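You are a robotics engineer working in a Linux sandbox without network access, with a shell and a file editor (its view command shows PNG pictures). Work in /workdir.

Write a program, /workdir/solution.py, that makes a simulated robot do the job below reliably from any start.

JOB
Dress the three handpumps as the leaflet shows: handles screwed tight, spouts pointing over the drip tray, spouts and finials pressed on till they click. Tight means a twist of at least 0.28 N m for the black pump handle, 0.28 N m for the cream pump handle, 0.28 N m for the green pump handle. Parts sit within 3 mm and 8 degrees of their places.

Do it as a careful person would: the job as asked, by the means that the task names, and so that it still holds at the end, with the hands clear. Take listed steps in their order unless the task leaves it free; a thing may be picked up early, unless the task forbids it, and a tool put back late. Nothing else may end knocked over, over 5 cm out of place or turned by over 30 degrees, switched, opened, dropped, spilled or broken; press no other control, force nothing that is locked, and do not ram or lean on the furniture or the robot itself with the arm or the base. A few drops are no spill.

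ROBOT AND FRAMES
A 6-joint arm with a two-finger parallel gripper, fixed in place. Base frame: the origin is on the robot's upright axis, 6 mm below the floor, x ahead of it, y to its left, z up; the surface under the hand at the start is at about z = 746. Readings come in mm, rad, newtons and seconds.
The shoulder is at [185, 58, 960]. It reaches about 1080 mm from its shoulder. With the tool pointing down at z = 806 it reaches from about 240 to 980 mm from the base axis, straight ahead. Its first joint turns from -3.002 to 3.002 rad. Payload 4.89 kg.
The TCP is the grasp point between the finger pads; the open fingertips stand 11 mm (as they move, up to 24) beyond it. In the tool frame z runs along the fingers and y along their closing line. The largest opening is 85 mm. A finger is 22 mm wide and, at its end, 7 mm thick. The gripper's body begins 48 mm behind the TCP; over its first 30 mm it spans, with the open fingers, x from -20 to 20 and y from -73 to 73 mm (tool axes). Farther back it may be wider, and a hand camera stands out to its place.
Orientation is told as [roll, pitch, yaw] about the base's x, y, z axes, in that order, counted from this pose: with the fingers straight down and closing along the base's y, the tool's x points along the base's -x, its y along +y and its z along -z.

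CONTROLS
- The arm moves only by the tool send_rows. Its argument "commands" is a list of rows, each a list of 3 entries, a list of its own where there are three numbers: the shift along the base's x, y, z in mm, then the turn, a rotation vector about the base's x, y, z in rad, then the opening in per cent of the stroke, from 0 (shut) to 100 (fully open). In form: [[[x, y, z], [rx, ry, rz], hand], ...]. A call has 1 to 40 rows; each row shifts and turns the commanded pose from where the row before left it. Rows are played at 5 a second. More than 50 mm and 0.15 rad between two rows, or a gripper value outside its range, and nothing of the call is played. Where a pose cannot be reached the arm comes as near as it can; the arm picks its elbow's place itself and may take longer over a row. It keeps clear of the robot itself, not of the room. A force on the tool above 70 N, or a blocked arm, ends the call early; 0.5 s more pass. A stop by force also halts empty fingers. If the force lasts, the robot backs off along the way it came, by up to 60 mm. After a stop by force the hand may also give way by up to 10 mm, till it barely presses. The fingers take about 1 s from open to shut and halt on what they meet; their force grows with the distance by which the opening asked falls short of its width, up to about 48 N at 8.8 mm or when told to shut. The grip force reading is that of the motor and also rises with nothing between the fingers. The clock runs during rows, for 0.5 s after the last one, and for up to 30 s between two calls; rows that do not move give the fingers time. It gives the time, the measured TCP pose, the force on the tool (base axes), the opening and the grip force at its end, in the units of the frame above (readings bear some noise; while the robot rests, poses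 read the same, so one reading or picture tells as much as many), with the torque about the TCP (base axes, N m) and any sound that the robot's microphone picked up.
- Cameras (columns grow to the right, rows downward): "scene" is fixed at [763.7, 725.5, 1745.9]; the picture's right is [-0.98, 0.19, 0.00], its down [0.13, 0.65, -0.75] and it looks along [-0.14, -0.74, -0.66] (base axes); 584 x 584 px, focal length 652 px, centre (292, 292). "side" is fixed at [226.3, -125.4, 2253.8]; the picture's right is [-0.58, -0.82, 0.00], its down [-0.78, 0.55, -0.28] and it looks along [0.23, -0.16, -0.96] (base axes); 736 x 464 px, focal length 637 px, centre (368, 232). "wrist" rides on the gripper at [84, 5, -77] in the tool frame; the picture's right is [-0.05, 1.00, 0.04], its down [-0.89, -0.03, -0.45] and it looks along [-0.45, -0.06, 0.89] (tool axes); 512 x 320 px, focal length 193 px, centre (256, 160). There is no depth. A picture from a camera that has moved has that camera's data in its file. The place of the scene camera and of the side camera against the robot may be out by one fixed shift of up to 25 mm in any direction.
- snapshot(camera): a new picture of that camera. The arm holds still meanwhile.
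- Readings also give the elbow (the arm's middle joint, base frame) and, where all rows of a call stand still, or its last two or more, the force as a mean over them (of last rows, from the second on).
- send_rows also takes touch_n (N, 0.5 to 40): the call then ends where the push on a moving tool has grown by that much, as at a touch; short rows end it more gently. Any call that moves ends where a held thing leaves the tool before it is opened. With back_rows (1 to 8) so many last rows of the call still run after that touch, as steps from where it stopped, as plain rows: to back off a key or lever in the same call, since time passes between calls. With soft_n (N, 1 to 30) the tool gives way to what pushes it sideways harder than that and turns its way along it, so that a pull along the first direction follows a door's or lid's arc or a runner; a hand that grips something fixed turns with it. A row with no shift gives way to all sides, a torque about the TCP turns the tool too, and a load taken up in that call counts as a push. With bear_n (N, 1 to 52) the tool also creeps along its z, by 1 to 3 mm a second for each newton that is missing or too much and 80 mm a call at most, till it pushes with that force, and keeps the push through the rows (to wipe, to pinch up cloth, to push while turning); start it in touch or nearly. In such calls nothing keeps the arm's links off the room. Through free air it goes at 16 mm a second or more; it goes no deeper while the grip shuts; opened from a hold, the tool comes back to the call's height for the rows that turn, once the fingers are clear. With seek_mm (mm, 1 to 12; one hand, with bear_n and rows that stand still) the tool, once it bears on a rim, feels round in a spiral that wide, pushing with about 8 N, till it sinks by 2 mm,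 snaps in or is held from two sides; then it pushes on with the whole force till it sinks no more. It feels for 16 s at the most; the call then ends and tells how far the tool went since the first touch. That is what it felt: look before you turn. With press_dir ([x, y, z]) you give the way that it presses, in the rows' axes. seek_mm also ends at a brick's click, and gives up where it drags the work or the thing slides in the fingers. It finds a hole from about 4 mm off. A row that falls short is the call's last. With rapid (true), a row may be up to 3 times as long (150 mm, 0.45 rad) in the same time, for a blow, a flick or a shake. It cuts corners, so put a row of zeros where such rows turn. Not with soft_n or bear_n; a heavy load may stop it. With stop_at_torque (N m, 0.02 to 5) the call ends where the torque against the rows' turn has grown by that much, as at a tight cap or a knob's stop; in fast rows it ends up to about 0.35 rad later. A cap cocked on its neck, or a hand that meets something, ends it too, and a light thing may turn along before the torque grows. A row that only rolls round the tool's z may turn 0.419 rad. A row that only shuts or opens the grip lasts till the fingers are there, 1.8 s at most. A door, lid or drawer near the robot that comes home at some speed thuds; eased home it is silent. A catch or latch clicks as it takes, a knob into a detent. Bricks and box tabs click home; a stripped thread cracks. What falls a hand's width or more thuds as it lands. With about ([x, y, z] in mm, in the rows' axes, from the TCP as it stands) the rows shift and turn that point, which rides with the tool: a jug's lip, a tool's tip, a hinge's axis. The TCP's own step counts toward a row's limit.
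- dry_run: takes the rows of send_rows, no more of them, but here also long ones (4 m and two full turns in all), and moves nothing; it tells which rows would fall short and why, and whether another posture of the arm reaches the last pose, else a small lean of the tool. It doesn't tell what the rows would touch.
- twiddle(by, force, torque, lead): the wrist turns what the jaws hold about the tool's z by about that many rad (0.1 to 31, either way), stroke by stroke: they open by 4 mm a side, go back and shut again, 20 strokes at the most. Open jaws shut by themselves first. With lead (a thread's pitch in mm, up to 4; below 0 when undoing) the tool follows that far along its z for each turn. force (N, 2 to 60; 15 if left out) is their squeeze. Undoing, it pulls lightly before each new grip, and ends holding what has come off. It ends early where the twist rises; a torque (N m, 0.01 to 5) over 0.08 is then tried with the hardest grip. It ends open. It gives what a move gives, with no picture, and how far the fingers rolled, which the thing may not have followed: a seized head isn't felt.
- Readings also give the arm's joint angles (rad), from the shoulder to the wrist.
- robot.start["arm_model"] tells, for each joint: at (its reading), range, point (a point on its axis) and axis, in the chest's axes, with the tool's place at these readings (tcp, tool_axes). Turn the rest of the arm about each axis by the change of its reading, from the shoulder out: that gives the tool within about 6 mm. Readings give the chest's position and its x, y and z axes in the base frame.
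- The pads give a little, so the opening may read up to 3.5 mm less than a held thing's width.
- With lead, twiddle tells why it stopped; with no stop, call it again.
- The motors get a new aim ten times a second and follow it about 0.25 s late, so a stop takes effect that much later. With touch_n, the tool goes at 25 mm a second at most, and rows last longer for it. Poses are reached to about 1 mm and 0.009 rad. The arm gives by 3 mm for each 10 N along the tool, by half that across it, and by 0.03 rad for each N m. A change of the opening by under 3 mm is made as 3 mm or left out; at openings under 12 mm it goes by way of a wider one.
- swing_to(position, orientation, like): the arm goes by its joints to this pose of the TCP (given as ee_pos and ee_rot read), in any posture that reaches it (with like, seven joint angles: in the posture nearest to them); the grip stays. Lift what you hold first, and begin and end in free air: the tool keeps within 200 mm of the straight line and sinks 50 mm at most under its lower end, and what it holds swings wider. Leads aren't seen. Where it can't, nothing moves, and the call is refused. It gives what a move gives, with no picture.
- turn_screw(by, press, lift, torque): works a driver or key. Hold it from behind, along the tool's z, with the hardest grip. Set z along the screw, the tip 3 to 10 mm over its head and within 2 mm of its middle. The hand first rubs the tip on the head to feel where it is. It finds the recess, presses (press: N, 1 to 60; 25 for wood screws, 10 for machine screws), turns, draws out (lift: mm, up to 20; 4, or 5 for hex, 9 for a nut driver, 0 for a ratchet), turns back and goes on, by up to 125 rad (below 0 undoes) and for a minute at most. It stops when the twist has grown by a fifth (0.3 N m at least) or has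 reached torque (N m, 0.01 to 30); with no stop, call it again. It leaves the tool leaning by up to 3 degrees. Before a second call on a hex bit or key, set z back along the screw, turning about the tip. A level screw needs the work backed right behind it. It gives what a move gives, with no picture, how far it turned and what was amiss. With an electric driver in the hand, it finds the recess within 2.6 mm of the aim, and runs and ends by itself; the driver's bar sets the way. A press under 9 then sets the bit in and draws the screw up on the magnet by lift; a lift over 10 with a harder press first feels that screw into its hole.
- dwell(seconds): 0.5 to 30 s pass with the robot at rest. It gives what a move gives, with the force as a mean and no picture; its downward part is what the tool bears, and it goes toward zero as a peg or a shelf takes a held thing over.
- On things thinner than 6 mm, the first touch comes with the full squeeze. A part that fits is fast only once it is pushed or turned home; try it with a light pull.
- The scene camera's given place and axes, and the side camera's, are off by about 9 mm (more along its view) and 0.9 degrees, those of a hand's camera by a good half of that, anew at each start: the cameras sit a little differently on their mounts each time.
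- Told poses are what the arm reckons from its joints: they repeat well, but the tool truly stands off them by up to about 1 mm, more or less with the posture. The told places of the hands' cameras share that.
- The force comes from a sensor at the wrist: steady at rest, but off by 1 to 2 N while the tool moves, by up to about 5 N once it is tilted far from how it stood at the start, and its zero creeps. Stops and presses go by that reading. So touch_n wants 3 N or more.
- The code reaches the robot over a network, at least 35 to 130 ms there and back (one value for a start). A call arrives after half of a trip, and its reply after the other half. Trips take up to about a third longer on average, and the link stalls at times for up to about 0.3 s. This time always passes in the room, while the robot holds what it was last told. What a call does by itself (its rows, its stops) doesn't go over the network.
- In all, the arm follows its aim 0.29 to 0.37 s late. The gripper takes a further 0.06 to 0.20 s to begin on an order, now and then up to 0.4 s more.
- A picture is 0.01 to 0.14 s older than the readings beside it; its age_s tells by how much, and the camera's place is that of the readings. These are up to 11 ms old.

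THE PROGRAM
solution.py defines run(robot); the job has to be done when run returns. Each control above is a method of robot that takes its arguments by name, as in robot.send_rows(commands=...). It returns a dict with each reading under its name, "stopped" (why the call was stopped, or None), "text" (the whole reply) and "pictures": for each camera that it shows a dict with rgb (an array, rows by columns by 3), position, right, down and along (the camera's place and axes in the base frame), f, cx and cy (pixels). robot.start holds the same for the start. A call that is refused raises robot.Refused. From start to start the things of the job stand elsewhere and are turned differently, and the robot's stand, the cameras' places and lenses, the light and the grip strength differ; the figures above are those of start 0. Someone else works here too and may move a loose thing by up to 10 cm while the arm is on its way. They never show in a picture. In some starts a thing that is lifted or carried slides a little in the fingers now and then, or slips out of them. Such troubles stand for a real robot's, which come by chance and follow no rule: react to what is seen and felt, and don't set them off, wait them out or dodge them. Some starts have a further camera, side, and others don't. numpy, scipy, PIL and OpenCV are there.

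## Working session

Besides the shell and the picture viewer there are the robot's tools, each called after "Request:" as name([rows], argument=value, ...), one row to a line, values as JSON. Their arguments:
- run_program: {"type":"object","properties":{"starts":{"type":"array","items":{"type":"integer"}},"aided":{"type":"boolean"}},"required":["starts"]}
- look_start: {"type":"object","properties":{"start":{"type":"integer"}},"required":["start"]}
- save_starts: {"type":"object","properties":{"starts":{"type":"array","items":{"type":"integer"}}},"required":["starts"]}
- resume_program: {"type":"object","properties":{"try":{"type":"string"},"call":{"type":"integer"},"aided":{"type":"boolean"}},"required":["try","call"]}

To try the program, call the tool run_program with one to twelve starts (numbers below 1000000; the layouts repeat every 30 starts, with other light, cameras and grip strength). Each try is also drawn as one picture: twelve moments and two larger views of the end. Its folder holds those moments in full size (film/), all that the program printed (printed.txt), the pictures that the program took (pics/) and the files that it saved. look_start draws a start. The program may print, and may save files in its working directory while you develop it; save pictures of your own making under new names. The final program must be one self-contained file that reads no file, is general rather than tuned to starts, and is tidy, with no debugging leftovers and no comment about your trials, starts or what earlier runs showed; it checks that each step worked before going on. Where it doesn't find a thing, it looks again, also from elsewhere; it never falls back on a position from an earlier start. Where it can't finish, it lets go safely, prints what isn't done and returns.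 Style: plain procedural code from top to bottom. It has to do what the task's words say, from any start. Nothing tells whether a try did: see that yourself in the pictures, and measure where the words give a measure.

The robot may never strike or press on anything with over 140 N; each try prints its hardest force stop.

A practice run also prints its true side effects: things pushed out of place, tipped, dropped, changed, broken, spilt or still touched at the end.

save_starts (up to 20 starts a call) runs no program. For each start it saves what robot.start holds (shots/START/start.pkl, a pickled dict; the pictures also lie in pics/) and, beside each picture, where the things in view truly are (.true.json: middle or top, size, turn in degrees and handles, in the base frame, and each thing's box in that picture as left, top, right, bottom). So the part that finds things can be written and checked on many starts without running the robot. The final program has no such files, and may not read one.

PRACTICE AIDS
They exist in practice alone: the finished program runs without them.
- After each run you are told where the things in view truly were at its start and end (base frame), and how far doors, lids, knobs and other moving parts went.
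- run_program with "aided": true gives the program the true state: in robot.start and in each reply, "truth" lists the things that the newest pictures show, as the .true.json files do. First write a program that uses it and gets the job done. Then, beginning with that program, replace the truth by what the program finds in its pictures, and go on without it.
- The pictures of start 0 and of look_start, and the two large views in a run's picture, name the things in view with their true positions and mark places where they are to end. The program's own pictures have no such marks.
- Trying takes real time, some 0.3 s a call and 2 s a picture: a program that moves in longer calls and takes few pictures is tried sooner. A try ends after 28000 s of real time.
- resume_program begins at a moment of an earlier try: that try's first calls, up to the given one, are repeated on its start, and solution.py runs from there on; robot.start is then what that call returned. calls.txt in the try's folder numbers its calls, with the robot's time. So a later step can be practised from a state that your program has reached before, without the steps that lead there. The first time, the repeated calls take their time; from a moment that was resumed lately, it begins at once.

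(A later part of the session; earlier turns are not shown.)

```bash
cd /workdir && cat src/g_plan.py
```

```text
# ---------------------------------------------------------------- choosing grips and moves

# Where a part can be held: the point between the pads, the closing line (None: any line across the part's axis),
# the width there, how far the fingertips pass the point, and a cost.
HOLDS = dict(
    tray=[((x, y, 14), Y, 2, 5, abs(x) / 10) for x in (0, -40, 40, -80, 80) for y in (-28, 28)],
    grid=[((x, 0, 23), X, 12, 5, 0) for x in (-55, 55)] + [((x, 0, 8), Y, 48, 4, 3 + abs(x) / 10) for x in (0, -90, 90)],
    spout=[((0, 0, 38), None, 10, 0, 0), ((0, 0, 90), None, 10, 14, 10), ((0, 0, 135), X, 10, 16, 14)]
    + [((0, y, z), None, 10, 6, cost) for y, z, cost in ((0, 56, 14), (0, 88, 15), (0, 120, 18), (64, 108, 24))],
    collar=[((0, 0, 5), None, 54, 2.5, 0)],
    clip=[((x, -35.5, 52), Y, 3.6, 10, abs(x) / 8) for x in (0, -16, 16)]
    + [((0, 0, 9), X, 25.4, 5, 6), ((0, -35.5, 50), X, 66, 12, 8), ((0, 0, 14), X, 25.4, 3, 14)],
    ferrule=[((0, 0, 14), None, 25.6, 6, 0), ((0, 0, 21), None, 25.6, 4, 4)],
    finial=[((0, 0, 8), None, 24.6, 4.5, 0), ((0, 0, 13), None, 24.6, 4, 14)],
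    handle=[((0, 0, z), None, width, 10, cost)
            for z, width, cost in ((110, 37, 0), (90, 34, 2), (126, 38, 2), (65, 29, 5), (35, 25, 10), (11, 25.6, 20), (168, 8.6, 25))])
LEDGES = dict(tray=2, grid=15, spout=36)
LEANS = (0, 12, -12, 24, -24, 33, -33, 39, -39, 45, -45, 51, -51, 58, -58, 70, -70)
SPINS = np.arange(24) * np.pi / 12
NO_PLAN = dict(cost=np.inf)


def loose_parts():
    return [thing for thing in things_of(*HOLDS) if thing["pose"] is not None and not thing.get("mounted")]


def lowest(tool, width):
    return carry(tool, hand_corners(width))[..., 2].min()


def lean_cost(tool):
    return 2 * (np.arccos(min(-tool[2, 2], 1)) / (30 * DEG)) ** 2


def grips(thing, holds):
    """All ways to take a part as it lies, the best ones first."""
    rot, found = thing["pose"][:3, :3], []
    level = rot[:, 0] if abs(rot[2, 2]) > 0.9 else unit(np.cross(Z, rot[:, 2]))
    for hold in holds:
        point, line, width, depth, cost = hold
        at, width, ledge = spot(thing, point), width * size(thing), LEDGES.get(thing["kind"], 0)
        floor = spot(thing, Z * ledge * (point[2] > ledge))[2] if upright(thing) else WORLD["table"]
        lines = [turn(rot[:, 2] * spin) @ level for spin in SPINS] if line is None else [rot @ line, -rot @ line]
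        for y, lean in itertools.product([y for y in lines if abs(y[2]) < 0.55], LEANS):
            z = turn(y * lean * DEG) @ unit(y * y[2] - Z)
            x = np.cross(y, z)
            short = max(floor + 2 + 11 * abs(x[2]) + (width / 2 + 7) * abs(y[2]) - at[2] - depth * z[2], 0)
            aside = np.sign(x[2]) * min(short / (abs(x[2]) + 1e-6), 8) * (abs(x[2]) > 0.1)
            lift = short - aside * x[2]
            tool = pose(at + z * (depth - fingertip(width)) + x * aside + Z * lift, np.stack([x, y, z], 1))
            grip = inverse(tool) @ thing["pose"]
            if lift < (6 if upright(thing) else min(depth - 2.5, 6)) and z[2] < -0.3:
                total = cost + lift / 2 + lean_cost(tool) + 10 * abs(y[2]) + 8 * (grip[0, 3] < -45)
                found.append(dict(thing=thing, hold=hold, tool=tool, grip=grip, width=width, cost=total))
    return sorted(found, key=lambda plan: plan["cost"])


def backed_off(tool, thing, share=1.0):
    """Where the open hand goes first when it leaves a part: up, or from a spout backward, as a finger may be under its arch."""
    return shifted(tool, 45 * share * (-tool[:3, 2] if thing["kind"] == "spout" else Z))


def squeeze(tool, opening, grip, thing, scene):
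    """The cost of lowering the open hand round a part: the tighter the more; infinite if it cannot be done."""
    if tool[2, 2] > -0.3 or not reachable(tool) or lowest(tool, opening) < WORLD["table"] + 1.5:
        return np.inf
    own, cloud = carry(tool @ grip, thing["shape"]["skin"] * size(thing)), scene["cloud"]
    near = (np.abs(cloud - carry(tool, -90 * Z))[:, :2].max(1) < 165) | (cloud[:, 2] > carry(tool, -150 * Z)[2] - 40)
    others, gaps = cloud[near], np.inf
    cloud = np.vstack([own, others])
    for way in (2, 14, 28, 45, 70, 100, 135, 175, 225):
        at = shifted(backed_off(tool, thing, min(way / 45, 1)), Z * max(way - 45, 0))
        gaps = np.minimum(gaps, hand_gaps(at, opening, cloud[cloud[:, 2] > at[2, 3] - 90]))
        if thing["kind"] == "spout":
            gaps = np.minimum(gaps, hand_gaps(shifted(tool, Z * way), opening, others[others[:, 2] > at[2, 3] - 90]))
        if gaps[:2].min() < 1.5 or gaps[2:].min() < 2.5:
            return np.inf
    top = overhead(tool, np.vstack([hand_points(opening), carry(inverse(tool), thinned(own, 300))]), scene)
    over = at_height(backed_off(tool, thing), max(top[2, 3], tool[2, 3] + own[:, 2].max() + 25 - lowest(tool, opening)))
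    if not reachable(top, 0.5) or not reachable(over, 0.5):
        return np.inf
    failures = sum(distance(tool, other) < 12 and np.linalg.norm(turn_between(tool, other)) < 10 * DEG for other in WORLD["failed"])
    return 12 * (np.maximum(1 - gaps / 8, 0) ** 2).sum() + max(40 - posture(top)[1], 0) / 10 + 3 * failures ** 2


def best_opening(tool, plan, plays, scene):
    """The cost of the tool's pose and the opening that goes with it; less play between the pads and the part costs more."""
    best = (np.inf, 85)
    for play in plays:
        opening = min(plan["width"] + 2 * play, 85)
        best = min(best, (squeeze(tool, opening, plan["grip"], plan["thing"], scene), opening))
        if best[0] < 3:
            break
    return best


def best_goal(plan, goals, scene, known):
    """The plan completed by the best of the goal poses. Known holds the tool poses that were judged before."""
    best = dict(plan, cost=np.inf)
    for goal in goals:
        tool = goal @ inverse(plan["grip"])
        key = (round(plan["width"]), *np.round(tool[:3] * [30, 30, 30, 0.7]).ravel())
        if key not in known:
            known[key] = best_opening(tool, plan, (8, 4), scene)
        cost = plan["cost"] + known[key][0] + lean_cost(tool)
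        if cost < best["cost"]:
            best = dict(plan, goal=goal, release=known[key][1], cost=cost)
    return best


def best_plan(thing, goals, others, holds=None):
    """The cheapest way to take a part from among the others and, if goals are given, to bring it to one of them."""
    best, scene, known = NO_PLAN, scenery(others), {}
    for plan in grips(thing, holds or HOLDS[thing["kind"]]):
        if plan["cost"] >= best["cost"] - 0.5:
            break
        cost, plan["opening"] = best_opening(plan["tool"], plan, (9, 4.5), scene)
        plan["cost"] += cost
        if goals and plan["cost"] < best["cost"]:
            plan = best_goal(plan, goals, scene, known)
        if plan["cost"] < best["cost"]:
            best = plan
    return best


def covered(thing):
    """Whether another loose part lies on this one."""
    lifted = np.vstack([thinned(skin(thing), 400) + Z * rise for rise in (10, 25)])
    return any(depth_in(other, lifted).max() > 3 for other in loose_parts()
               if other is not thing and np.linalg.norm(middle(other) - middle(thing)) < 250)


def seat_poses(seat):
    """The poses that come to the same thing at a seat."""
    spins = SPINS if seat["kind"] in ROUND else (0, np.pi) if seat["kind"] in ("tray", "grid") else (0,)
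    return [rolled(seat["pose"], spin) for spin in spins]


def free_places(thing, others):
    """Lists of poses at which a part could rest on the table, well clear of the others; the best place first."""
    room = np.zeros((520, 520), np.uint8)
    cv2.fillConvexPoly(room, np.int32(cells(WORLD["border"]))[::-1].T.copy(), 1)
    room = cv2.dilate(room, np.ones((7, 7)))
    room[cells(np.vstack([skin(other) for other in others]))] = 0
    room = 5 * cv2.distanceTransform(room, cv2.DIST_L2, 5)
    grid = np.mgrid[-300:1000:15, -1000:1000:15, 0:1].reshape(3, -1).T
    grid = grid[(np.abs(radius_of(grid) - 620) < 230) & (room[cells(grid)] > 30)]
    rests = [pose(rot=turn(Z * spin)) @ rest for rest in set_down_rests(thing) for spin in SPINS]
    rims = [thinned(skin(dict(thing, pose=rest)), 100) for rest in rests]
    clear = np.array([np.min([room[cells(grid + point)] for point in rim], axis=0) for rim in rims]).clip(0, 55)
    merit = clear.max(0) - 0.02 * np.linalg.norm((grid - middle(thing))[:, :2], axis=1) - 0.05 * np.abs(radius_of(grid) - 620)
    for _ in range(8):
        k = merit.argmax()
        merit[np.linalg.norm(grid - grid[k], axis=1) < 70] = -999
        yield [shifted(rest, grid[k]) for rest, gap in zip(rests, clear[:, k]) if gap > max(20, 0.6 * clear[:, k].max())]


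def free_holes(spout):
    """Lists of poses in which a spout could stand for the time being, one for each empty socket and cup."""
    others = cKDTree(scenery(neighbours(spout))["cloud"])
    for foot in spout_holes(*things_of("plinth", "spout rack")):
        stands = [dict(spout, pose=pose(foot, turn(Z * spin))) for spin in SPINS]
        if np.hypot(*(foot - spout["pose"][:3, 3])[:2]) > 20:
            yield [stand["pose"] for stand in stands if others.query(skin(stand)[skin(stand)[:, 2] > foot[2] + 40])[0].min() > 12]


def parking_places(thing, seats):
    holes = free_holes(thing) if thing["kind"] == "spout" else []
    return filter(None, itertools.chain(holes, free_places(thing, neighbours(ARM["held"]) + seats)))


def set_down_rests(thing):
    """How a part may be put on the table: handles and spouts lie, all else stands."""
    if thing["kind"] == "handle":
        return [rolled(resting(thing, (87, 0, 0)), np.pi / 2 - heading(thing["pose"][2, :2]))]
    return [resting(thing, tilt) for tilt in ([(0, 90, 0), (0, -90, 0), (-55, 0, 0)] if thing["kind"] == "spout" else [(0, 0, 0)])]


def fixtures():
    return [thing for thing in neighbours(None) if thing["kind"] not in HOLDS or thing.get("mounted")]


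def last_seat(thing, seats):
    return max(k for k, seat in enumerate(seats) if seat["shape"] is thing["shape"])


def seats_before(thing, seats):
    """The seats that are still empty, but will be filled when the last part like this one is fetched."""
    return [seat for seat in seats[:last_seat(thing, seats)] if "part" not in seat]


def plan_aside(thing, seats):
    """A plan that puts a part on a free place, from which it can well be brought to its seat."""
    options = []
    if not covered(thing) and best_plan(thing, None, neighbours(thing))["cost"] < np.inf:
        for goals in parking_places(thing, seats):
            if thing["kind"] == "handle":
                goals = sorted(goals, key=lambda goal: goal[:3, 2] @ (goal[:3, 3] - ARM["base"]))[:len(goals) // 4 + 1]
            plan = best_plan(thing, goals, neighbours(thing))
            if plan["cost"] < np.inf:
                parked, ends = dict(thing, pose=plan["goal"]), seat_poses(seats[last_seat(thing, seats)])
                filled = [seat for seat in seats_before(thing, seats) if gap_between(seat, parked) > 3]
                options.append((best_plan(parked, ends, fixtures() + filled)["cost"] + plan["cost"] / 4, plan))
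                if min(map(first, options)) < 14 + 3 * len(options):
                    break
    return min(options, key=first)[1] if options else NO_PLAN


def gap_between(a, b):
    return cKDTree(skin(a)[:, :2]).query(thinned(skin(b), 500)[:, :2])[0].min()


def with_room(thing, goals, plan, seats, depth):
    """The plan for a part or, where that saves enough, a plan that first sets aside a loose part that hems it in."""
    free = best_plan(thing, goals, fixtures()) if depth and plan["cost"] > 14 else plan
    for other in sorted(loose_parts(), key=lambda other: gap_between(thing, other)) if free["cost"] + 12 < plan["cost"] else []:
        tight = squeeze(free["tool"], free["opening"], free["grip"], thing, scenery([other])) == np.inf
        if other is not thing and (tight or covered(thing) and gap_between(thing, other) < 3):
            clearing = with_room(other, None, plan_aside(other, seats), seats, depth - 1)
            if clearing["cost"] + free["cost"] + 12 < plan["cost"]:
                return clearing
    return plan


def in_the_way(thing, seats):
    """Whether a part lies on the plinth, or could hardly be taken any more when its turn comes."""
    if thing["kind"] == "handle" and gap_between(things_of("plinth")[0], thing) < 3:
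        return True
    if any(gap_between(seat, thing) < 3 for seat in seats_before(thing, seats) if seat["shape"] is not thing["shape"]):
        return True
    later = best_plan(thing, None, fixtures() + seats_before(thing, seats))["cost"]
    return later > 12 and later > best_plan(thing, None, fixtures())["cost"] + 8


def next_move(seat, seats):
    """The next move toward filling a seat: the part to its seat, or some part out of the way."""
    for thing in loose_parts():
        if thing.get("approved") is not thing["pose"]:
            if in_the_way(thing, seats):
                plan = with_room(thing, None, plan_aside(thing, seats), seats, 2)
                if plan["cost"] < np.inf:
                    return plan
            thing["approved"] = thing["pose"]
    parts, goals = [thing for thing in loose_parts() if thing["shape"] is seat["shape"]], seat_poses(seat)
    parts = [thing for thing in parts if gap_between(seat, thing) < 3] or parts
    plans = [NO_PLAN] + [best_plan(thing, goals, neighbours(thing)) for thing in parts if not covered(thing)]
    best = dict(min(plans, key=lambda plan: plan["cost"]), seat=seat)
    if best["cost"] < np.inf:
        return with_room(best["thing"], goals, best, seats, 2)
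    for thing in parts:
        plans.append(with_room(thing, None, plan_aside(thing, seats), seats, 2))
    return min(plans, key=lambda plan: plan["cost"])
```

```bash
cd /workdir && cat src/f_survey.py src/e_travel.py
```

```text
# ---------------------------------------------------------------- surveying the table

CLIPS = ("red", "blue", "yellow")
HANDLES = ("black", "cream", "green")
SEARCH_ORDER = (["spout rack"], ["spout"], ["grid"], ["tray"], ["handle"], ["peg board"], ["clip"], ["collar"], ["ferrule", "finial"])
SURE = 0.45
TABLE = 744.0


def sweep():
    """Two rows of pictures from high above the table, taken with the hand facing opposite ways, which change each time."""
    scene = ARM["robot"].start["pictures"]["scene"]
    eye, along = np.array(scene["position"]), np.array(scene["along"])
    bearing, height = heading(eye + along * (WORLD["table"] - eye[2]) / along[2] - ARM["base"]), WORLD["table"] + 365
    rows, ways = ([], []), (-1) ** WORLD["sweeps"] * np.array([1, -1])
    WORLD["sweeps"] += 1
    for views, radius, way, count in zip(rows, (720, 500), ways, (7, 5)):
        limits = np.arcsin(ARM["side"] / radius) + [-1.78, 1.78]
        for b in np.linspace(*np.clip(bearing + way * np.array([-50, 50]) * DEG, *limits), count):
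            at = [*(ARM["base"][:2] + radius * np.array([np.cos(b), np.sin(b)])), height]
            if travel(hand_pose(at, b + way * 90 * DEG, -15 * DEG), 85):
                views.append(snap())
    return rows


def balance_white(views):
    """The fingers are a neutral grey, so they give the camera's colour cast."""
    masked = np.array([view["rgb"][views[0]["free"] == 0] for view in views])
    brightest = masked.sum(2).max(0)
    grey = masked[:, brightest < np.median(brightest)].mean((0, 1))
    WORLD["grey"] = grey / grey.mean()


def things_of(*kinds):
    return [thing for thing in WORLD["things"] if thing["kind"] in kinds]


def find_everything(out, back):
    kinds = ["plinth", "leaflet", "spout rack", "peg board", "tray", "grid"] + ["spout", "collar", "ferrule", "finial"] * 3
    WORLD["things"] = ([make_thing(kind) for kind in kinds] + [make_thing("clip", colour) for colour in CLIPS]
                       + [make_thing("handle", colour) for colour in HANDLES])
    plinth, leaflet, rack = WORLD["things"][:3]
    balance_white(out + back)
    find_plinth(plinth, out, back)
    find_leaflet(leaflet, plinth, out + back)
    chart = whole_chart(out + back)
    assign([rack], offers([rack], chart, 0), out + back, 0.25)
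    if rack["pose"] is not None:
        find_spouts(things_of("spout"), rack, out + back)
    for group in SEARCH_ORDER[2:]:
        assign(things_of(*group), offers(things_of(*group), chart, 0), out + back, 0.3)
    return WORLD["things"]


def measure_closely(plinth, views):
    """Close, slanted pictures of the plinth tell exactly how the camera sits and how high the table is."""
    at, back, close = spot(plinth, (0, 50, 50)), heading(plinth["pose"][:3, 1]), []
    for side, lean, span in ((-90, -25, 260), (-70, 30, 300), (0, 35, 270), (70, 30, 300), (90, -25, 260)):
        close += picture_of(at, back + side * DEG, lean, span)
    table = WORLD["table"]
    calibrate([plinth], views + close, (6, 5, 4, 4, 3, 3, 2, 2, 1.5, 1.5))
    for thing in neighbours(plinth):
        thing["pose"] = shifted(thing["pose"], Z * (WORLD["table"] - table))
        settle(thing, best_views(views + close, middle(thing), 6))
    feet = np.vstack([skin(thing)[:, :2] for thing in neighbours(None) if thing["kind"] != "handle"])
    WORLD["border"] = feet[ConvexHull(feet).vertices]


def missing():
    return [thing for thing in WORLD["things"] if thing["pose"] is None]


def forget_unseen(chart):
    """Check the loose things on a chart against its pictures. Those in doubt lose their places, which are given as hints."""
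    hints = []
    for thing in neighbours(None):
        inside = np.abs((middle(thing)[:2] - chart["low"]) / CELL - np.array(chart["shape"]) / 2) < np.array(chart["shape"]) / 2 - 15
        if thing["kind"] in ("plinth", "leaflet") or thing.get("mounted") or not inside.all():
            continue
        if thing.get("doubted") or support(thing, best_views(chart["views"], middle(thing), 5)) < 0.4:
            hints.append(dict(thing, prior=1.25 if thing["score"] > SURE else 1.05))
            WORLD["ghosts"] += [middle(thing)] * int(thing["score"] <= SURE)
            thing.update(pose=None, doubted=False)
    return hints


def search(charts, hints, least):
    """Search for the missing things at the hinted places, on a chart and, lying aslant, on a second chart if there is one."""
    views, (plinth, rack) = charts[0]["views"], things_of("plinth", "spout rack")
    for group in SEARCH_ORDER:
        things = [thing for thing in missing() if thing["kind"] in group]
        guesses = hints + [guess for k, chart in enumerate(charts) for guess in offers(things, chart, k + 1)]
        for foot in spout_holes(plinth, rack) if things and "spout" in group else []:
            guesses.append(dict(things[0], pose=standing_spout(things[0], foot, views)[1], prior=1.1))
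        assign(things, guesses, views, least)


def look_again(thing, seats):
    """Look for a thing from several sides where it was last known, then from more sides, then all over the table."""
    hints, views, nearby = [dict(seat, prior=1.25) for seat in seats if "part" not in seat][:1], [], []
    if thing["pose"] is not None:
        thing["last"] = np.r_[middle(thing)[:2], (middle(thing)[2] + WORLD["table"]) / 2]
    for looks in (((-90, -10), (0, 0), (90, -10)), ((135, 10), (45, 20), (-45, 20), (-135, 10))) if "last" in thing else ():
        for side, lean in looks:
            views += picture_of(thing["last"], heading(thing["last"] - ARM["base"]) + side * DEG, lean, 340)
        if views:
            nearby = [chart_round(views[:], thing["last"], 240)]
            hints += forget_unseen(nearby[0])
            search(nearby, hints, SURE)
            if not missing():
                return
    chart = whole_chart(views + sum(sweep(), []))
    hints += forget_unseen(chart)
    search([chart], hints, SURE)
    search([chart] + nearby, hints, 0.3)
    thing["doubted"] = False


def read_leaflet(leaflet, view):
    """The order of the clips and of the handles in the leaflet's drawing of the finished pumps, with how clearly it shows."""
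    marks = np.array([(-60, 54), (-33, 48), (-7, 43), (-57, 86), (-30, 82), (-3, 77)])
    shifts = np.array(list(itertools.product(np.arange(-9, 10), repeat=2)))
    across, up = (marks[:, None] + shifts).transpose(2, 0, 1)
    pixels = project(view, spot(leaflet, np.dstack([across, 0.498 * up, 0.867 * up])))[0]
    rgb, seen = sample(view["rgb"], pixels), sample(view["free"], pixels)
    alike = {colour: [cv2.blur(patch.reshape(19, 19), (5, 3)) for patch in seen * likeness(rgb, colour)] for colour in CLIPS + HANDLES}
    return max((np.mean([alike[colour][k] for k, colour in enumerate(clips + handles)], axis=0).max(), clips, handles)
               for clips in itertools.permutations(CLIPS) for handles in itertools.permutations(HANDLES))


def list_seats(plinth, clips, handles):
    """The parts as they are to sit on the plinth, in the leaflet's order."""
    places = [("tray", None, (0, 120.8, 4)), ("grid", None, (0, 120.8, 6))]
    plain = (None,) * 3
    for kind, colours, y, z in (("spout", plain, 55, 30.5), ("collar", plain, 0, 28), ("clip", clips, 0, 73),
                                ("ferrule", plain, 0, 89.5), ("handle", handles, 0, 118.5), ("finial", plain, 0, 273.4)):
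        places += [(kind, colour, (x, y, z)) for colour, x in zip(colours, PUMPS)]
    return [dict(make_thing(kind, colour, pose(spot(plinth, at), plinth["pose"][:3, :3])), place=at) for kind, colour, at in places]


def survey(seats):
    """Find all things, read the leaflet and list the seats that are to be filled."""
    for _ in range(3):
        WORLD.update(table=TABLE, size=1.0, things=[], mount=np.eye(4))
        out, back = sweep()
        plinth, leaflet = find_everything(out, back)[:2]
        if match(plinth, out + back) > 0.25:
            break
    require(match(plinth, out + back) > 0.25, "the plinth was not found")
    measure_closely(plinth, out + back)
    WORLD["first views"], WORLD["first finds"] = out + back, [dict(thing) for thing in neighbours(None)]
    drawing = spot(leaflet, (-45, 50, 87))
    readings = [read_leaflet(leaflet, view) for view in out + back]
    for side, lean, span in ((0, 30, 220), (30, 20, 280), (-30, 20, 280)):
        if max(readings)[0] < 0.9:
            readings += [read_leaflet(leaflet, view) for view in picture_of(drawing, heading(leaflet["pose"][:3, 1]) + side * DEG, lean, span)]
    require(max(readings)[0] > 0.7, "the leaflet could not be read")
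    if missing():
        look_again(missing()[0], [])
    seats += list_seats(plinth, *max(readings)[1:])


# ---------------------------------------------------------------- travelling over the table

def cells(points):
    return tuple(np.clip(points[:, :2] / 5 + 260, 0, 519).astype(int).T)


def scenery(things):
    """The things' surface points, and a map of the heights at which they are safely passed over."""
    cloud = np.vstack([np.zeros((0, 3))] + [skin(thing) for thing in things])
    relief = np.full((520, 520), WORLD["table"] + 65)
    np.maximum.at(relief, cells(cloud), cloud[:, 2])
    return dict(cloud=cloud, relief=25 + cv2.dilate(relief, cv2.getStructuringElement(cv2.MORPH_ELLIPSE, (13, 13))))


def hand_points(width):
    """Points on the hand and the wrist, in the tool frame."""
    corners = hand_corners(width).reshape(-1, 8, 3)
    wrist = lathe(None, [(39, z) for z in (-98, -140, -180, -220)])[1][::3]
    return np.vstack([*corners, *(corners[:, [0, 1, 4, 5]] + corners[:, [2, 3, 6, 7]]) / 2, wrist])


def overhead(tool, points, scene):
    """The pose raised till the arm, and these points that ride with the tool, clear everything below them."""
    for _ in range(2):
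        links = posture(tool)[2]
        spine = np.vstack([np.linspace(a, b, n) for a, b, n in zip(links, links[1:], (3, 4, 9, 4))])
        body = np.vstack([carry(tool, points)] + [spine + 25 * side - 40 * Z for side in (X, -X, Y, -Y)])
        tool = shifted(tool, Z * max((scene["relief"][cells(body)] - body[:, 2]).max(), 0))
    return tool


def flight(start, target, points, scene):
    """A way over everything to above the target, by a detour if need be; None if it is out of reach."""
    if not reachable(overhead(target, points, scene), 0):
        return None
    a, b = (at_height(p, min(start[2, 3], target[2, 3])) for p in (start, target))
    outs, ins = ([[]] + [[at_radius(turned(p, Z * swing, ARM["base"]), radius)] for swing in (0, 0.25, -0.25, 0.5, -0.5)
                         for radius in (640, 480, 800)] for p in (a, b))
    for i, k in sorted(itertools.product(range(len(outs)), repeat=2), key=lambda pair: sum(pair) + 2 * min(pair)):
        stops = [a, *outs[i], *ins[k], b]
        poses = [a] + [p for leg in zip(stops, stops[1:]) for p in route(*leg, 32)]
        needs = np.array([start[2, 3]] + [overhead(p, points, scene)[2, 3] for p in poses[1:-1] + [target]])
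        ridge = np.minimum(np.maximum.accumulate(needs), np.maximum.accumulate(needs[::-1])[::-1])
        apart = np.abs(np.subtract.outer(np.arange(len(poses)), np.arange(len(poses))))
        poses = [at_height(p, h) for p, h in zip(poses, (ridge - 34 * np.maximum(apart - 1, 0)).max(1))]
        if all(reachable(p, 0) for p in poses):
            return route(start, poses[0], 30) + poses + route(poses[-1], at_height(target, needs[-1]), 30)
    return None


def travel(target, opening):
    """Bring the hand and its load above the target; the fingers go to this opening on the way. Tells whether there is a way."""
    points = [hand_points(ARM["width"]), hand_points(opening)]
    if ARM["held"] is not None:
        points.append(carry(inverse(ARM["tool"]), thinned(skin(ARM["held"]), 300)))
    points, scene = np.vstack(points), scenery(neighbours(ARM["held"]))
    start = overhead(ARM["aim"], points, scene)
    while not reachable(start, 0) and start[2, 3] > ARM["aim"][2, 3]:
        start = shifted(start, -5 * Z)
    stopped = start[2, 3] > ARM["aim"][2, 3] + 5 and play(route(ARM["aim"], start, 25))
    poses = None if stopped else flight(ARM["aim"], target, points, scene)
    if poses:
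        ARM["opening"] = opening
        stopped = play(poses + poses[-1:] * 4)
    require(not stopped, f"the arm did not get through ({stopped})")
    return poses is not None


def picture_of(at, facing, lean, span):
    """Look at a place from this side, lean and distance. Gives a list of one picture, or of none if that is out of reach."""
    tool = hand_pose((0, 0, 0), facing, lean * DEG)
    tool = shifted(tool, at - carry(tool @ ARM["camera"], span * unit(Z - 0.15 * Y)))
    return [snap()] if travel(at_radius(tool, np.clip(radius_of(tool[:3, 3]), 380, 760)), 85) else []
```

```bash
cd /workdir && cat src/d_arm.py dev.py lg.py ls.sh sv.py mk.sh
```

```text
# ---------------------------------------------------------------- the arm and the hand

ARM = dict(robot=None, tool=None, aim=None, width=85.0, opening=85.0, force=None, clicked=False, held=None, grip=None, leave=None)


def require(condition, trouble):
    if not condition:
        raise RuntimeError(trouble)


def learn_arm(robot):
    model, chest = robot.start["arm_model"], np.array(robot.start["chest position"])
    p, side = np.array(model["point"]), np.array(model["axis"][1])
    flat = p - np.outer(p @ side, side)
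    ARM.update(robot=robot, base=chest + p[0], side=(p[5] - p[0]) @ side, limits=np.delete(model["range"], 2, 0),
               upper=np.linalg.norm(flat[3] - flat[1]), fore=np.linalg.norm(flat[4] - flat[3]),
               crank=abs((p[6] - p[5]) @ model["axis"][5]), hand=(model["tcp"] - p[5]) @ model["axis"][6])
    note(robot.start)
    ARM["camera"] = inverse(ARM["tool"]) @ make_view(robot.start["pictures"]["wrist"])["told"]


def radius_of(points):
    return np.linalg.norm(points[..., :2] - ARM["base"][:2], axis=-1)


def posture(tool):
    """The joint angles for a pose, how much more the arm could stretch, and points from the wrist to the elbow."""
    z = tool[:3, 2]
    wrist = tool[:3, 3] - ARM["hand"] * z - ARM["base"]
    pan = heading(wrist) - np.arcsin(min(ARM["side"] / np.hypot(wrist[0], wrist[1]), 1))
    out, side = np.array([np.cos(pan), np.sin(pan), 0]), np.array([-np.sin(pan), np.cos(pan), 0])
    crank = unit(Z * (z @ out) - out * z[2])
    end = wrist - ARM["crank"] * crank
    a, b, span = ARM["upper"], ARM["fore"], np.hypot(end @ out, end[2])
    bend = np.arccos(np.clip((span ** 2 - a ** 2 - b ** 2) / (2 * a * b), -1, 1))
    lift = np.arctan2(end @ out, end[2]) - np.arctan2(b * np.sin(bend), a + b * np.cos(bend))
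    angles = np.array([pan, lift, bend, lift + bend + np.arctan2(crank[2], crank @ out), np.arccos(np.clip(z @ side, -1, 1)),
                       np.arctan2(crank @ tool[:3, 1], -crank @ tool[:3, 0])])
    elbow = a * (np.sin(lift) * out + np.cos(lift) * Z)
    return angles, a + b - span, ARM["base"] + np.array([wrist, end - 20 * crank, end - (ARM["side"] + 10) * side, elbow, elbow + 140 * side])


def reachable(tool, spare=1.0):
    """Whether the arm gets to a pose, with this share of the usual margins to its limits and to its own body."""
    angles, stretch, links = posture(tool)
    margins = np.r_[angles - ARM["limits"][:, 0], ARM["limits"][:, 1] - angles, 1.97 - abs(angles[0]), angles[3] - 0.4,
                    1.32 - abs(angles[4] - np.pi / 2), stretch / 100, (radius_of(links[0]) - 220) / 200]
    return margins.min() > 0.02 + 0.08 * spare


def fingertip(width):
    """How far the fingertips stand beyond the TCP."""
    return 24 - 13.2 * (max(width - 8, 0) / 77) ** 2.4


def hand_boxes(width):
    """The half of the hand at y > 0: rows of middle, half sizes and turn about x, in the tool frame."""
    h, tip = width / 2, fingertip(width)
    rows = [(0, h + 3.5, tip - 19, 11, 3.5, 19, 0), (0, h + 10, tip - 22, 7.5, 3, 16, 0)]
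    joints = np.array([(13, -77), (h + 6.5, tip - 44), (h + 25, tip - 46), (min(55 + h / 3, 62), -62 - 0.56 * h)])
    for a, b, half in zip(joints, joints[1:], (19.5, 14, 14)):
        rows.append((0, *(a + b) / 2, half, np.linalg.norm(b - a) / 2 + 5, 6.5, heading(b - a)))
    return np.array(rows + [(0, 0, -75, 16, 19, 26.5, 0), (0, 0, -85, 22, 50, 16, 0), (-42, 0, -103, 12, 20, 19, 0),
                            (83, 0, -96, 18, 16, 20, 0), (52, 0, -115, 16, 7, 12, 0)])


def hand_corners(width):
    rows = hand_boxes(width)
    signs = np.array(list(itertools.product((-1, 1), repeat=3)))
    half = np.array([r[:3] + (signs * r[3:6]) @ turn(X * r[6]).T for r in rows])
    return np.stack([half, half * [1, -1, 1]], 1)


def hand_gaps(tool, width, cloud):
    """The gap between each box of the hand and the points; the last entry is that of the wrist and the forearm."""
    local = (cloud - tool[:3, 3]) @ tool[:3, :3]
    arm = np.hypot(np.maximum(np.hypot(local[:, 0], local[:, 1]) - 39, 0), np.maximum(np.abs(local[:, 2] + 200) - 102, 0)).min(initial=99)
    links = posture(tool)[2]
    high = cloud[cloud[:, 2] > links[:, 2].min() - 100]
    for a, b, thick in zip(links, links[1:], (52, 52, 45, 65)):
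        t = np.clip((high - a) @ (b - a) / ((b - a) @ (b - a)), 0, 1)
        arm = min(arm, np.linalg.norm(high - a - np.outer(t, b - a), axis=1).min(initial=999) - thick)
    arm = min(arm, links[:, 2].min() - WORLD["table"] - 60)
    x, y, z = local[(np.abs(local - [22, 0, -50]) < [115, 110, 115]).all(1)].astype(np.float32).T
    cx, cy, cz, hx, hy, hz, a = hand_boxes(width).astype(np.float32).T[..., None]
    y, z = np.abs(y) - cy, z - cz
    dx, dy, dz = np.abs(x - cx) - hx, np.abs(y * np.cos(a) + z * np.sin(a)) - hy, np.abs(z * np.cos(a) - y * np.sin(a)) - hz
    gaps = (np.sqrt(np.maximum(dx, 0) ** 2 + np.maximum(dy, 0) ** 2 + np.maximum(dz, 0) ** 2)
            + np.minimum(np.maximum(np.maximum(dx, dy), dz), 0))
    return np.append(gaps.min(1, initial=35), arm)


def hand_pose(at, facing, lean=0.0):
    """The tool pointing down, its camera looking toward a heading, and the fingers leaning that way."""
    return pose(at, turn(Z * facing) @ turn(-Y * lean) @ np.diag([-1.0, 1.0, -1.0]))


def note(reply):
    """Take in the readings of a reply."""
    tool = pose(reply["ee_pos"], Rotation.from_euler("xyz", reply["ee_rot"]).as_matrix() @ np.diag([-1.0, 1.0, -1.0]))
    ARM.update(tool=tool, aim=tool, width=reply["grip_width"], force=np.array(reply["ft_force"]))
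    ARM["clicked"] |= any(sound in str(reply.get("heard")) for sound in ("snap", "click"))
    if ARM["held"] is not None:
        ARM["held"]["pose"] = tool @ ARM["grip"]
        if "left the tool" in str(reply["stopped"]) or ARM["width"] < ARM["held"]["gripped"] - 12:
            thing, ARM["held"] = ARM["held"], None
            raise RuntimeError(f"the {name(thing)} slipped out of the fingers")
    return reply


def route(a, b, step=45):
    """Poses from a to b, one for each row, that go round the robot and keep the last joint within its range."""
    roll_a, roll_b = posture(a)[0][5], posture(b)[0][5]
    count = int(distance(a, b) / step) + 1
    while True:
        poses = [a]
        for t in np.arange(1, count + 1) / count:
            blend = a + t * (b - a)
            z = unit(blend[:3, 2])
            x = unit(np.cross(poses[-1][:3, 1], z))
            p = at_radius(pose(blend[:3, 3], np.stack([x, np.cross(z, x), z], 1)), radius_of(a[:3, 3]) * (1 - t) + radius_of(b[:3, 3]) * t)
            poses.append(rolled(p, roll_a + t * (roll_b - roll_a) - posture(p)[0][5]))
        excess = max(max(distance(p, q) / step, np.linalg.norm(turn_between(p, q)) / 0.145) for p, q in zip(poses, poses[1:]))
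        if excess <= 1 or count > 200:
            return poses[1:]
        count = int(count * excess) + 1


def at_radius(p, radius):
    return shifted(p, (p[:3, 3] - ARM["base"]) * [1, 1, 0] * (radius / radius_of(p[:3, 3]) - 1))


def play(poses, **options):
    """Send the tool through the poses. Gives the reason if it was stopped."""
    for k in range(0, len(poses), 40):
        chain = [ARM["aim"]] + poses[k:k + 40]
        rows = [[(q[:3, 3] - p[:3, 3]).round(3).tolist(), turn_between(p, q).round(5).tolist(), float(min(ARM["opening"] / 0.85, 100))]
                for p, q in zip(chain, chain[1:])]
        stopped = note(ARM["robot"].send_rows(commands=rows, **options))["stopped"]
        if stopped or "bear_n" in options:
            return stopped
        if distance(ARM["tool"], chain[-1]) > 6 + 0.6 * np.linalg.norm(ARM["force"]):
            return "fell short"
        ARM["aim"] = chain[-1]
    return None


def move(target, step, **options):
    return play(route(ARM["aim"], target, step) + [target] * (1 if step < 20 else 4), **options)


def trim(target):
    """In free air, take out what is left between the measured pose and the target."""
    for _ in range(2):
        ARM["aim"] = ARM["tool"]
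        if np.hypot(*(ARM["tool"] - target)[:2, 3]) > 0.6 or distance(ARM["tool"], target) > 1:
            move(target, 5, touch_n=6)


def jaws(opening):
    ARM["opening"] = opening
    play([ARM["aim"]] * 2)


def snap():
    """A picture from the hand's camera, with the fingers masked."""
    view = make_view(ARM["robot"].snapshot(camera="wrist")["pictures"]["wrist"])
    mask = np.zeros(view["free"].shape, np.uint8)
    for corners in hand_corners(ARM["width"])[:5].reshape(-1, 8, 3):
        pixels = project(view, carry(ARM["tool"], corners))[0]
        cv2.fillConvexPoly(mask, cv2.convexHull(pixels.round().astype(np.int32)), 1)
    view["free"][cv2.dilate(mask, np.ones((7, 7))) > 0] = 0
    return view


# ======== development logging (not part of the final program)
import pickle,time,sys,os,types
np.set_printoptions(suppress=True,linewidth=200,precision=1)
DEV=dict(n=0,calls=0,truth=None,clock=0,shots=[],view=None,log=open('log.txt','w'),pic=0)
def log(*a): print('%4d %6.1f'%(DEV['calls'],DEV['clock']),*a,file=DEV['log'],flush=True)
_print=print
def print(*a,**k):
    _print(*a,**k)
    if 'file' not in k: log('PRINT',*a)
class Proxy:
    def __init__(s,r): s.r=r
    def __getattr__(s,k): return getattr(s.r,k)
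    def snapshot(s,camera):
        q=s.r.snapshot(camera=camera);DEV['calls']+=1;DEV['truth']=q.get('truth')
        sh=dict(pic=q['pictures']['wrist'],tool=ARM['tool'],width=ARM['width'],truth=q.get('truth'))
        if 'filling' not in DEV:
            DEV['id']=len(DEV['shots']);DEV['shots'].append(sh);pickle.dump(DEV['shots'],open('survey.pkl','wb'))
        else:
            DEV['id']=DEV['calls']+1000;pic=dict(sh['pic'],rgb=cv2.imencode('.jpg',np.asarray(sh['pic']['rgb'],np.uint8),[cv2.IMWRITE_JPEG_QUALITY,97,cv2.IMWRITE_JPEG_SAMPLING_FACTOR,cv2.IMWRITE_JPEG_SAMPLING_FACTOR_444])[1])
            pickle.dump(dict(sh,pic=pic,state=state()),open('shots.pkl','ab'))
        return q
    def call(s,f,k):
        r=f(**k);DEV['calls']+=1;DEV['clock']=r['clock'];c=k.pop('commands',None)
        log('    .',(len(c),np.sum([a[0] for a in c],0)) if c else 'twiddle',k or '','p',r['ee_pos'],'F',r['ft_force'],'T',r['wrist_torque'],'w',r['grip_width'],(r['stopped'] or '')[:75],r.get('heard') or '',r.get('fingers rolled',''),'SHORT' if 'short' in r['text'] else '')
        return r
    def send_rows(s,**k): return s.call(s.r.send_rows,k)
    def twiddle(s,**k): return s.call(s.r.twiddle,k)
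def state():
    ix=lambda x:next((i for i,t in enumerate(WORLD['things']) if t is x),None)
    return dict(n=DEV['calls'],world={a:b for a,b in WORLD.items() if a not in('things','shapes','seats','first views','first finds')},firsts=[(t['kind'],t['colour'],t['pose']) for t in WORLD.get('first finds',[])],things=[dict({a:b for a,b in t.items() if a!='shape'},views=[v['id'] for v in t['views']]) for t in WORLD['things']],
                thing=ix(DEV.get('thing')),held=ix(ARM['held']),arm={a:ARM[a] for a in('grip','opening','aim')},seats=[ix(q.get('part')) for q in DEV.get('seats',[])],tag=DEV.get('tag'))
def terr(t):
    c=[q for q in DEV['truth'] or [] if q['name'].split()[-1]==t['kind'] and (t['colour'] or '') in q['name']]
    if not c or t['pose'] is None: return ''
    q=min(c,key=lambda q:np.linalg.norm(middle(t)-q['centre']));e=q['centre']-middle(t)
    return 'TRUE-est(tool) %s tilt %s/%.0f yaw %.0f'%(e@ARM['tool'][:3,:3],q.get('tilt'),np.arccos(min(1,t['pose'][2,2]))/DEG,wrap(q['yaw']*DEG-heading(t['pose'][:3,0]))/DEG) if np.linalg.norm(e)<40 else ''
def wrapf(n,after=None,before=None):
    f=globals()[n]
    def g(*a,**k):
        b=before(*a,**k) if before else None;r=None
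        try:
            r=f(*a,**k);return r
        finally:
            if after: after(r,b,*a,**k)
    globals()[n]=g
def keep(r,b): DEV['view']=r;DEV['recent']=DEV.get('recent',[])[-3:]+[r];r['id']=DEV['id']
wrapf('snap',keep)
def pre(tag):
    def f(t,*a,**k): DEV['thing']=t;DEV['tag']=tag;return t['pose']
    return f
def fitted(tag):
    def f(r,b,t,*a,**k):
        DEV['tag']=None
        if t['pose'] is None or b is None: return
        if tag=='inhand' and distance(b,t['pose'])>.01: log('SLID',name(t),(middle(t)-middle(dict(t,pose=b)))@ARM['tool'][:3,:3],terr(t))
        R=ARM['tool'][:3,:3];v=DEV['view']
        log(tag,name(t),'moved(tool)',(middle(t)-middle(dict(t,pose=b)))@R,turn_between(b,t['pose'])@R/DEG,'edge %.2f paint %.2f'%(edge_match(t,[v],3,.6),paint_match(t,[v],.6)),terr(t))
    return f
for n,g in (('check_on','check'),('look_in_hand','inhand'),('stayed','stayed')): wrapf(n,fitted(g),pre(g))
def leanof(t): return '%d%s'%(round(np.arccos(min(1,-t[2,2]))/DEG),'-' if t[2,0]>.05 else '')
wrapf('next_move',lambda p,b,*a:log('PLAN',p and p['cost']<np.inf and '%s %s c%.0f %s/%s hold %s open %.0f/%.0f r %.0f cpu %.0f'%(name(p['thing']),'seat' if 'seat' in p else 'ASIDE',p['cost'],leanof(p['tool']),leanof(p['goal']@inverse(p['grip'])),p['hold'][0],p['opening'],p['release'],radius_of(p['tool'][:3,3]),time.process_time()-b)),lambda *a:time.process_time())
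def relto(r,b,t,goal,*a): log('INSERTED',name(t),(t['pose']-goal)[:3,3]@ARM['tool'][:3,:3]*0+(t['pose']-goal)[:3,3],turn_between(goal,t['pose'])/DEG)
wrapf('insert',relto)
def reviewed(r,b,*a):
    log('REVIEW',[(name(t),None if t['pose'] is None else middle(t).round().tolist(),round(float(t.get('score',0)),2)) for t,p in zip(WORLD['things'],b) if p is None or t['pose'] is None or distance(p,t['pose'])>4])
wrapf('look_again',reviewed,lambda *a:[t['pose'] for t in WORLD['things']])
def prefill(seat,seats):
    log('FILL',name(seat),seat['place']);DEV.update(filling=1,seats=seats);pickle.dump(state(),open('fills.pkl','ab'))
wrapf('fill',None,prefill)
def inspected(r,b,seats):
    V=DEV['recent'][-3:];log('INSPECT',[(name(q)[:9],round(float(support(q['part'],V)),2)) for q in seats if 'part' in q])
wrapf('inspect',inspected)
def many(f):
    f=open(f,'rb');out=[]
    try:
        while 1: out.append(pickle.load(f))
    except Exception: return out
def resumed(seats):
    note(DEV['now'])
    d='/workdir/runs/'+RESUME[0];shots={s['state']['n']:s for s in many(d+'/shots.pkl')};sv=pickle.load(open(d+'/survey.pkl','rb'));cache={}
    st=max([s['state'] for s in shots.values()]+many(d+'/fills.pkl')[::-1],key=lambda s:(s['n']<=RESUME[1],s['n'],sum(q is not None for q in s['seats'])))
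    DEV['shots']=sv;pickle.dump(sv,open('survey.pkl','wb'));DEV['calls']=RESUME[1]
    def view(i):
        if i not in cache:
            s=sv[i] if i<1000 else shots[i-1000];pic=s['pic'] if i<1000 else dict(s['pic'],rgb=cv2.imdecode(s['pic']['rgb'],1));keep=dict(ARM)
            if i>=1000: pickle.dump(s,open('shots.pkl','ab'))
            ARM.update(robot=types.SimpleNamespace(snapshot=lambda camera:dict(pictures=dict(wrist=pic))),tool=s['tool'],width=s['width']);DEV['id']=i;cache[i]=snap();ARM.update(keep)
        return cache[i]
    WORLD.update(st['world']);WORLD['things']=T=[{'score':.6,**make_thing(a['kind'],a['colour']),**a,'views':[view(i) for i in a['views']]} for a in st['things']]
    seats+=list_seats(T[0],CLIPS,HANDLES);WORLD['first views']=[view(i) for i in range(12)];WORLD['first finds']=[make_thing(*a) for a in st.get('firsts',[])]
    for q,i in zip(seats,st['seats']):
        if i is not None: q['part']=T[i]
    for t in T:
        if t.get('doubted'): ARM['leave']=t,ARM['width']+28
    ARM['opening']=ARM['width'];del seats[RESUME[2]:]
def last_seat(thing,seats,f=last_seat): return f(thing,seats) if any(q['shape'] is thing['shape'] for q in seats) else 0
if RESUME: survey=resumed
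_run=run
def run(robot):
    t0=time.time()
    robot=Proxy(robot)
    if RESUME:
        DEV['now']=robot.start;robot.start=pickle.load(open('/workdir/runs/'+RESUME[0]+'/start.pkl','rb'))
    pickle.dump(dict(robot.start),open('start.pkl','wb'))
    _run(robot)
    P=things_of('plinth')[0];pickle.dump(state(),open('end.pkl','wb'))
    _print('plinth',P['pose'][:3,3],'yaw %.1f'%(heading(P['pose'][:3,0])/DEG),'s %.3f'%WORLD['size'],'real %.0f'%(time.time()-t0))
"""lg.py RUN_start [a b] : troubles in a log with context, or the raw lines of calls a..b"""
import sys,re,glob
for d in sorted(glob.glob('/workdir/runs/'+sys.argv[1])):
    L=open(d+'/log.txt').read().splitlines();sq=lambda l:re.sub(r' +',' ',l).replace("'","")[:210]
    if len(sys.argv)>3:
        for l in L:
            if l[:4].strip().isdigit() and int(sys.argv[2])<=int(l[:4])<=int(sys.argv[3]): print(sq(l))
        continue
    print('==',d.split('/')[-1]);n=int(sys.argv[2]) if len(sys.argv)>2 else 2;plan=''
    for i,l in enumerate(L):
        if 'PLAN' in l: plan=l
        if 'PRINT' in l:
            print('  >',sq(plan))
            for m in L[max(i-n,0):i+1]: print(sq(m))
        if 'REVIEW [(' in l or 'ASIDE' in l or 'SLID' in l: print(sq(l))
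grep -hE "PLAN|REVIEW|PRINT|FILL|INSERTED|SLID|snap|INSPECT" /workdir/runs/$1/log.txt | sed "s/  */ /g;s/'//g" | cut -c1-${2:-150}
"""sv.py RUN zoom cols n.. : overlays of the shots nearest to these call numbers"""
from off import *
import os
os.system('rm -f v/a.png');ims=[]
for n in sys.argv[4:]:
    n=min(open_run(sys.argv[1]),key=lambda m:abs(m-int(n)-.1))
    v,t,T=shot(sys.argv[1],n);z=float(sys.argv[2]);ims.append(overlay(v,WORLD['things'],z));cv2.putText(ims[-1],str(n),(5,15),0,.5,(255,255,0))
show(ims,int(sys.argv[3]))
cd /workdir; (cat src/[a-w]_*.py; echo; echo "RESUME=${1:-None}"; cat dev.py; echo "$2") > solution.py; python3 -c "import ast;ast.parse(open('solution.py').read())"
```

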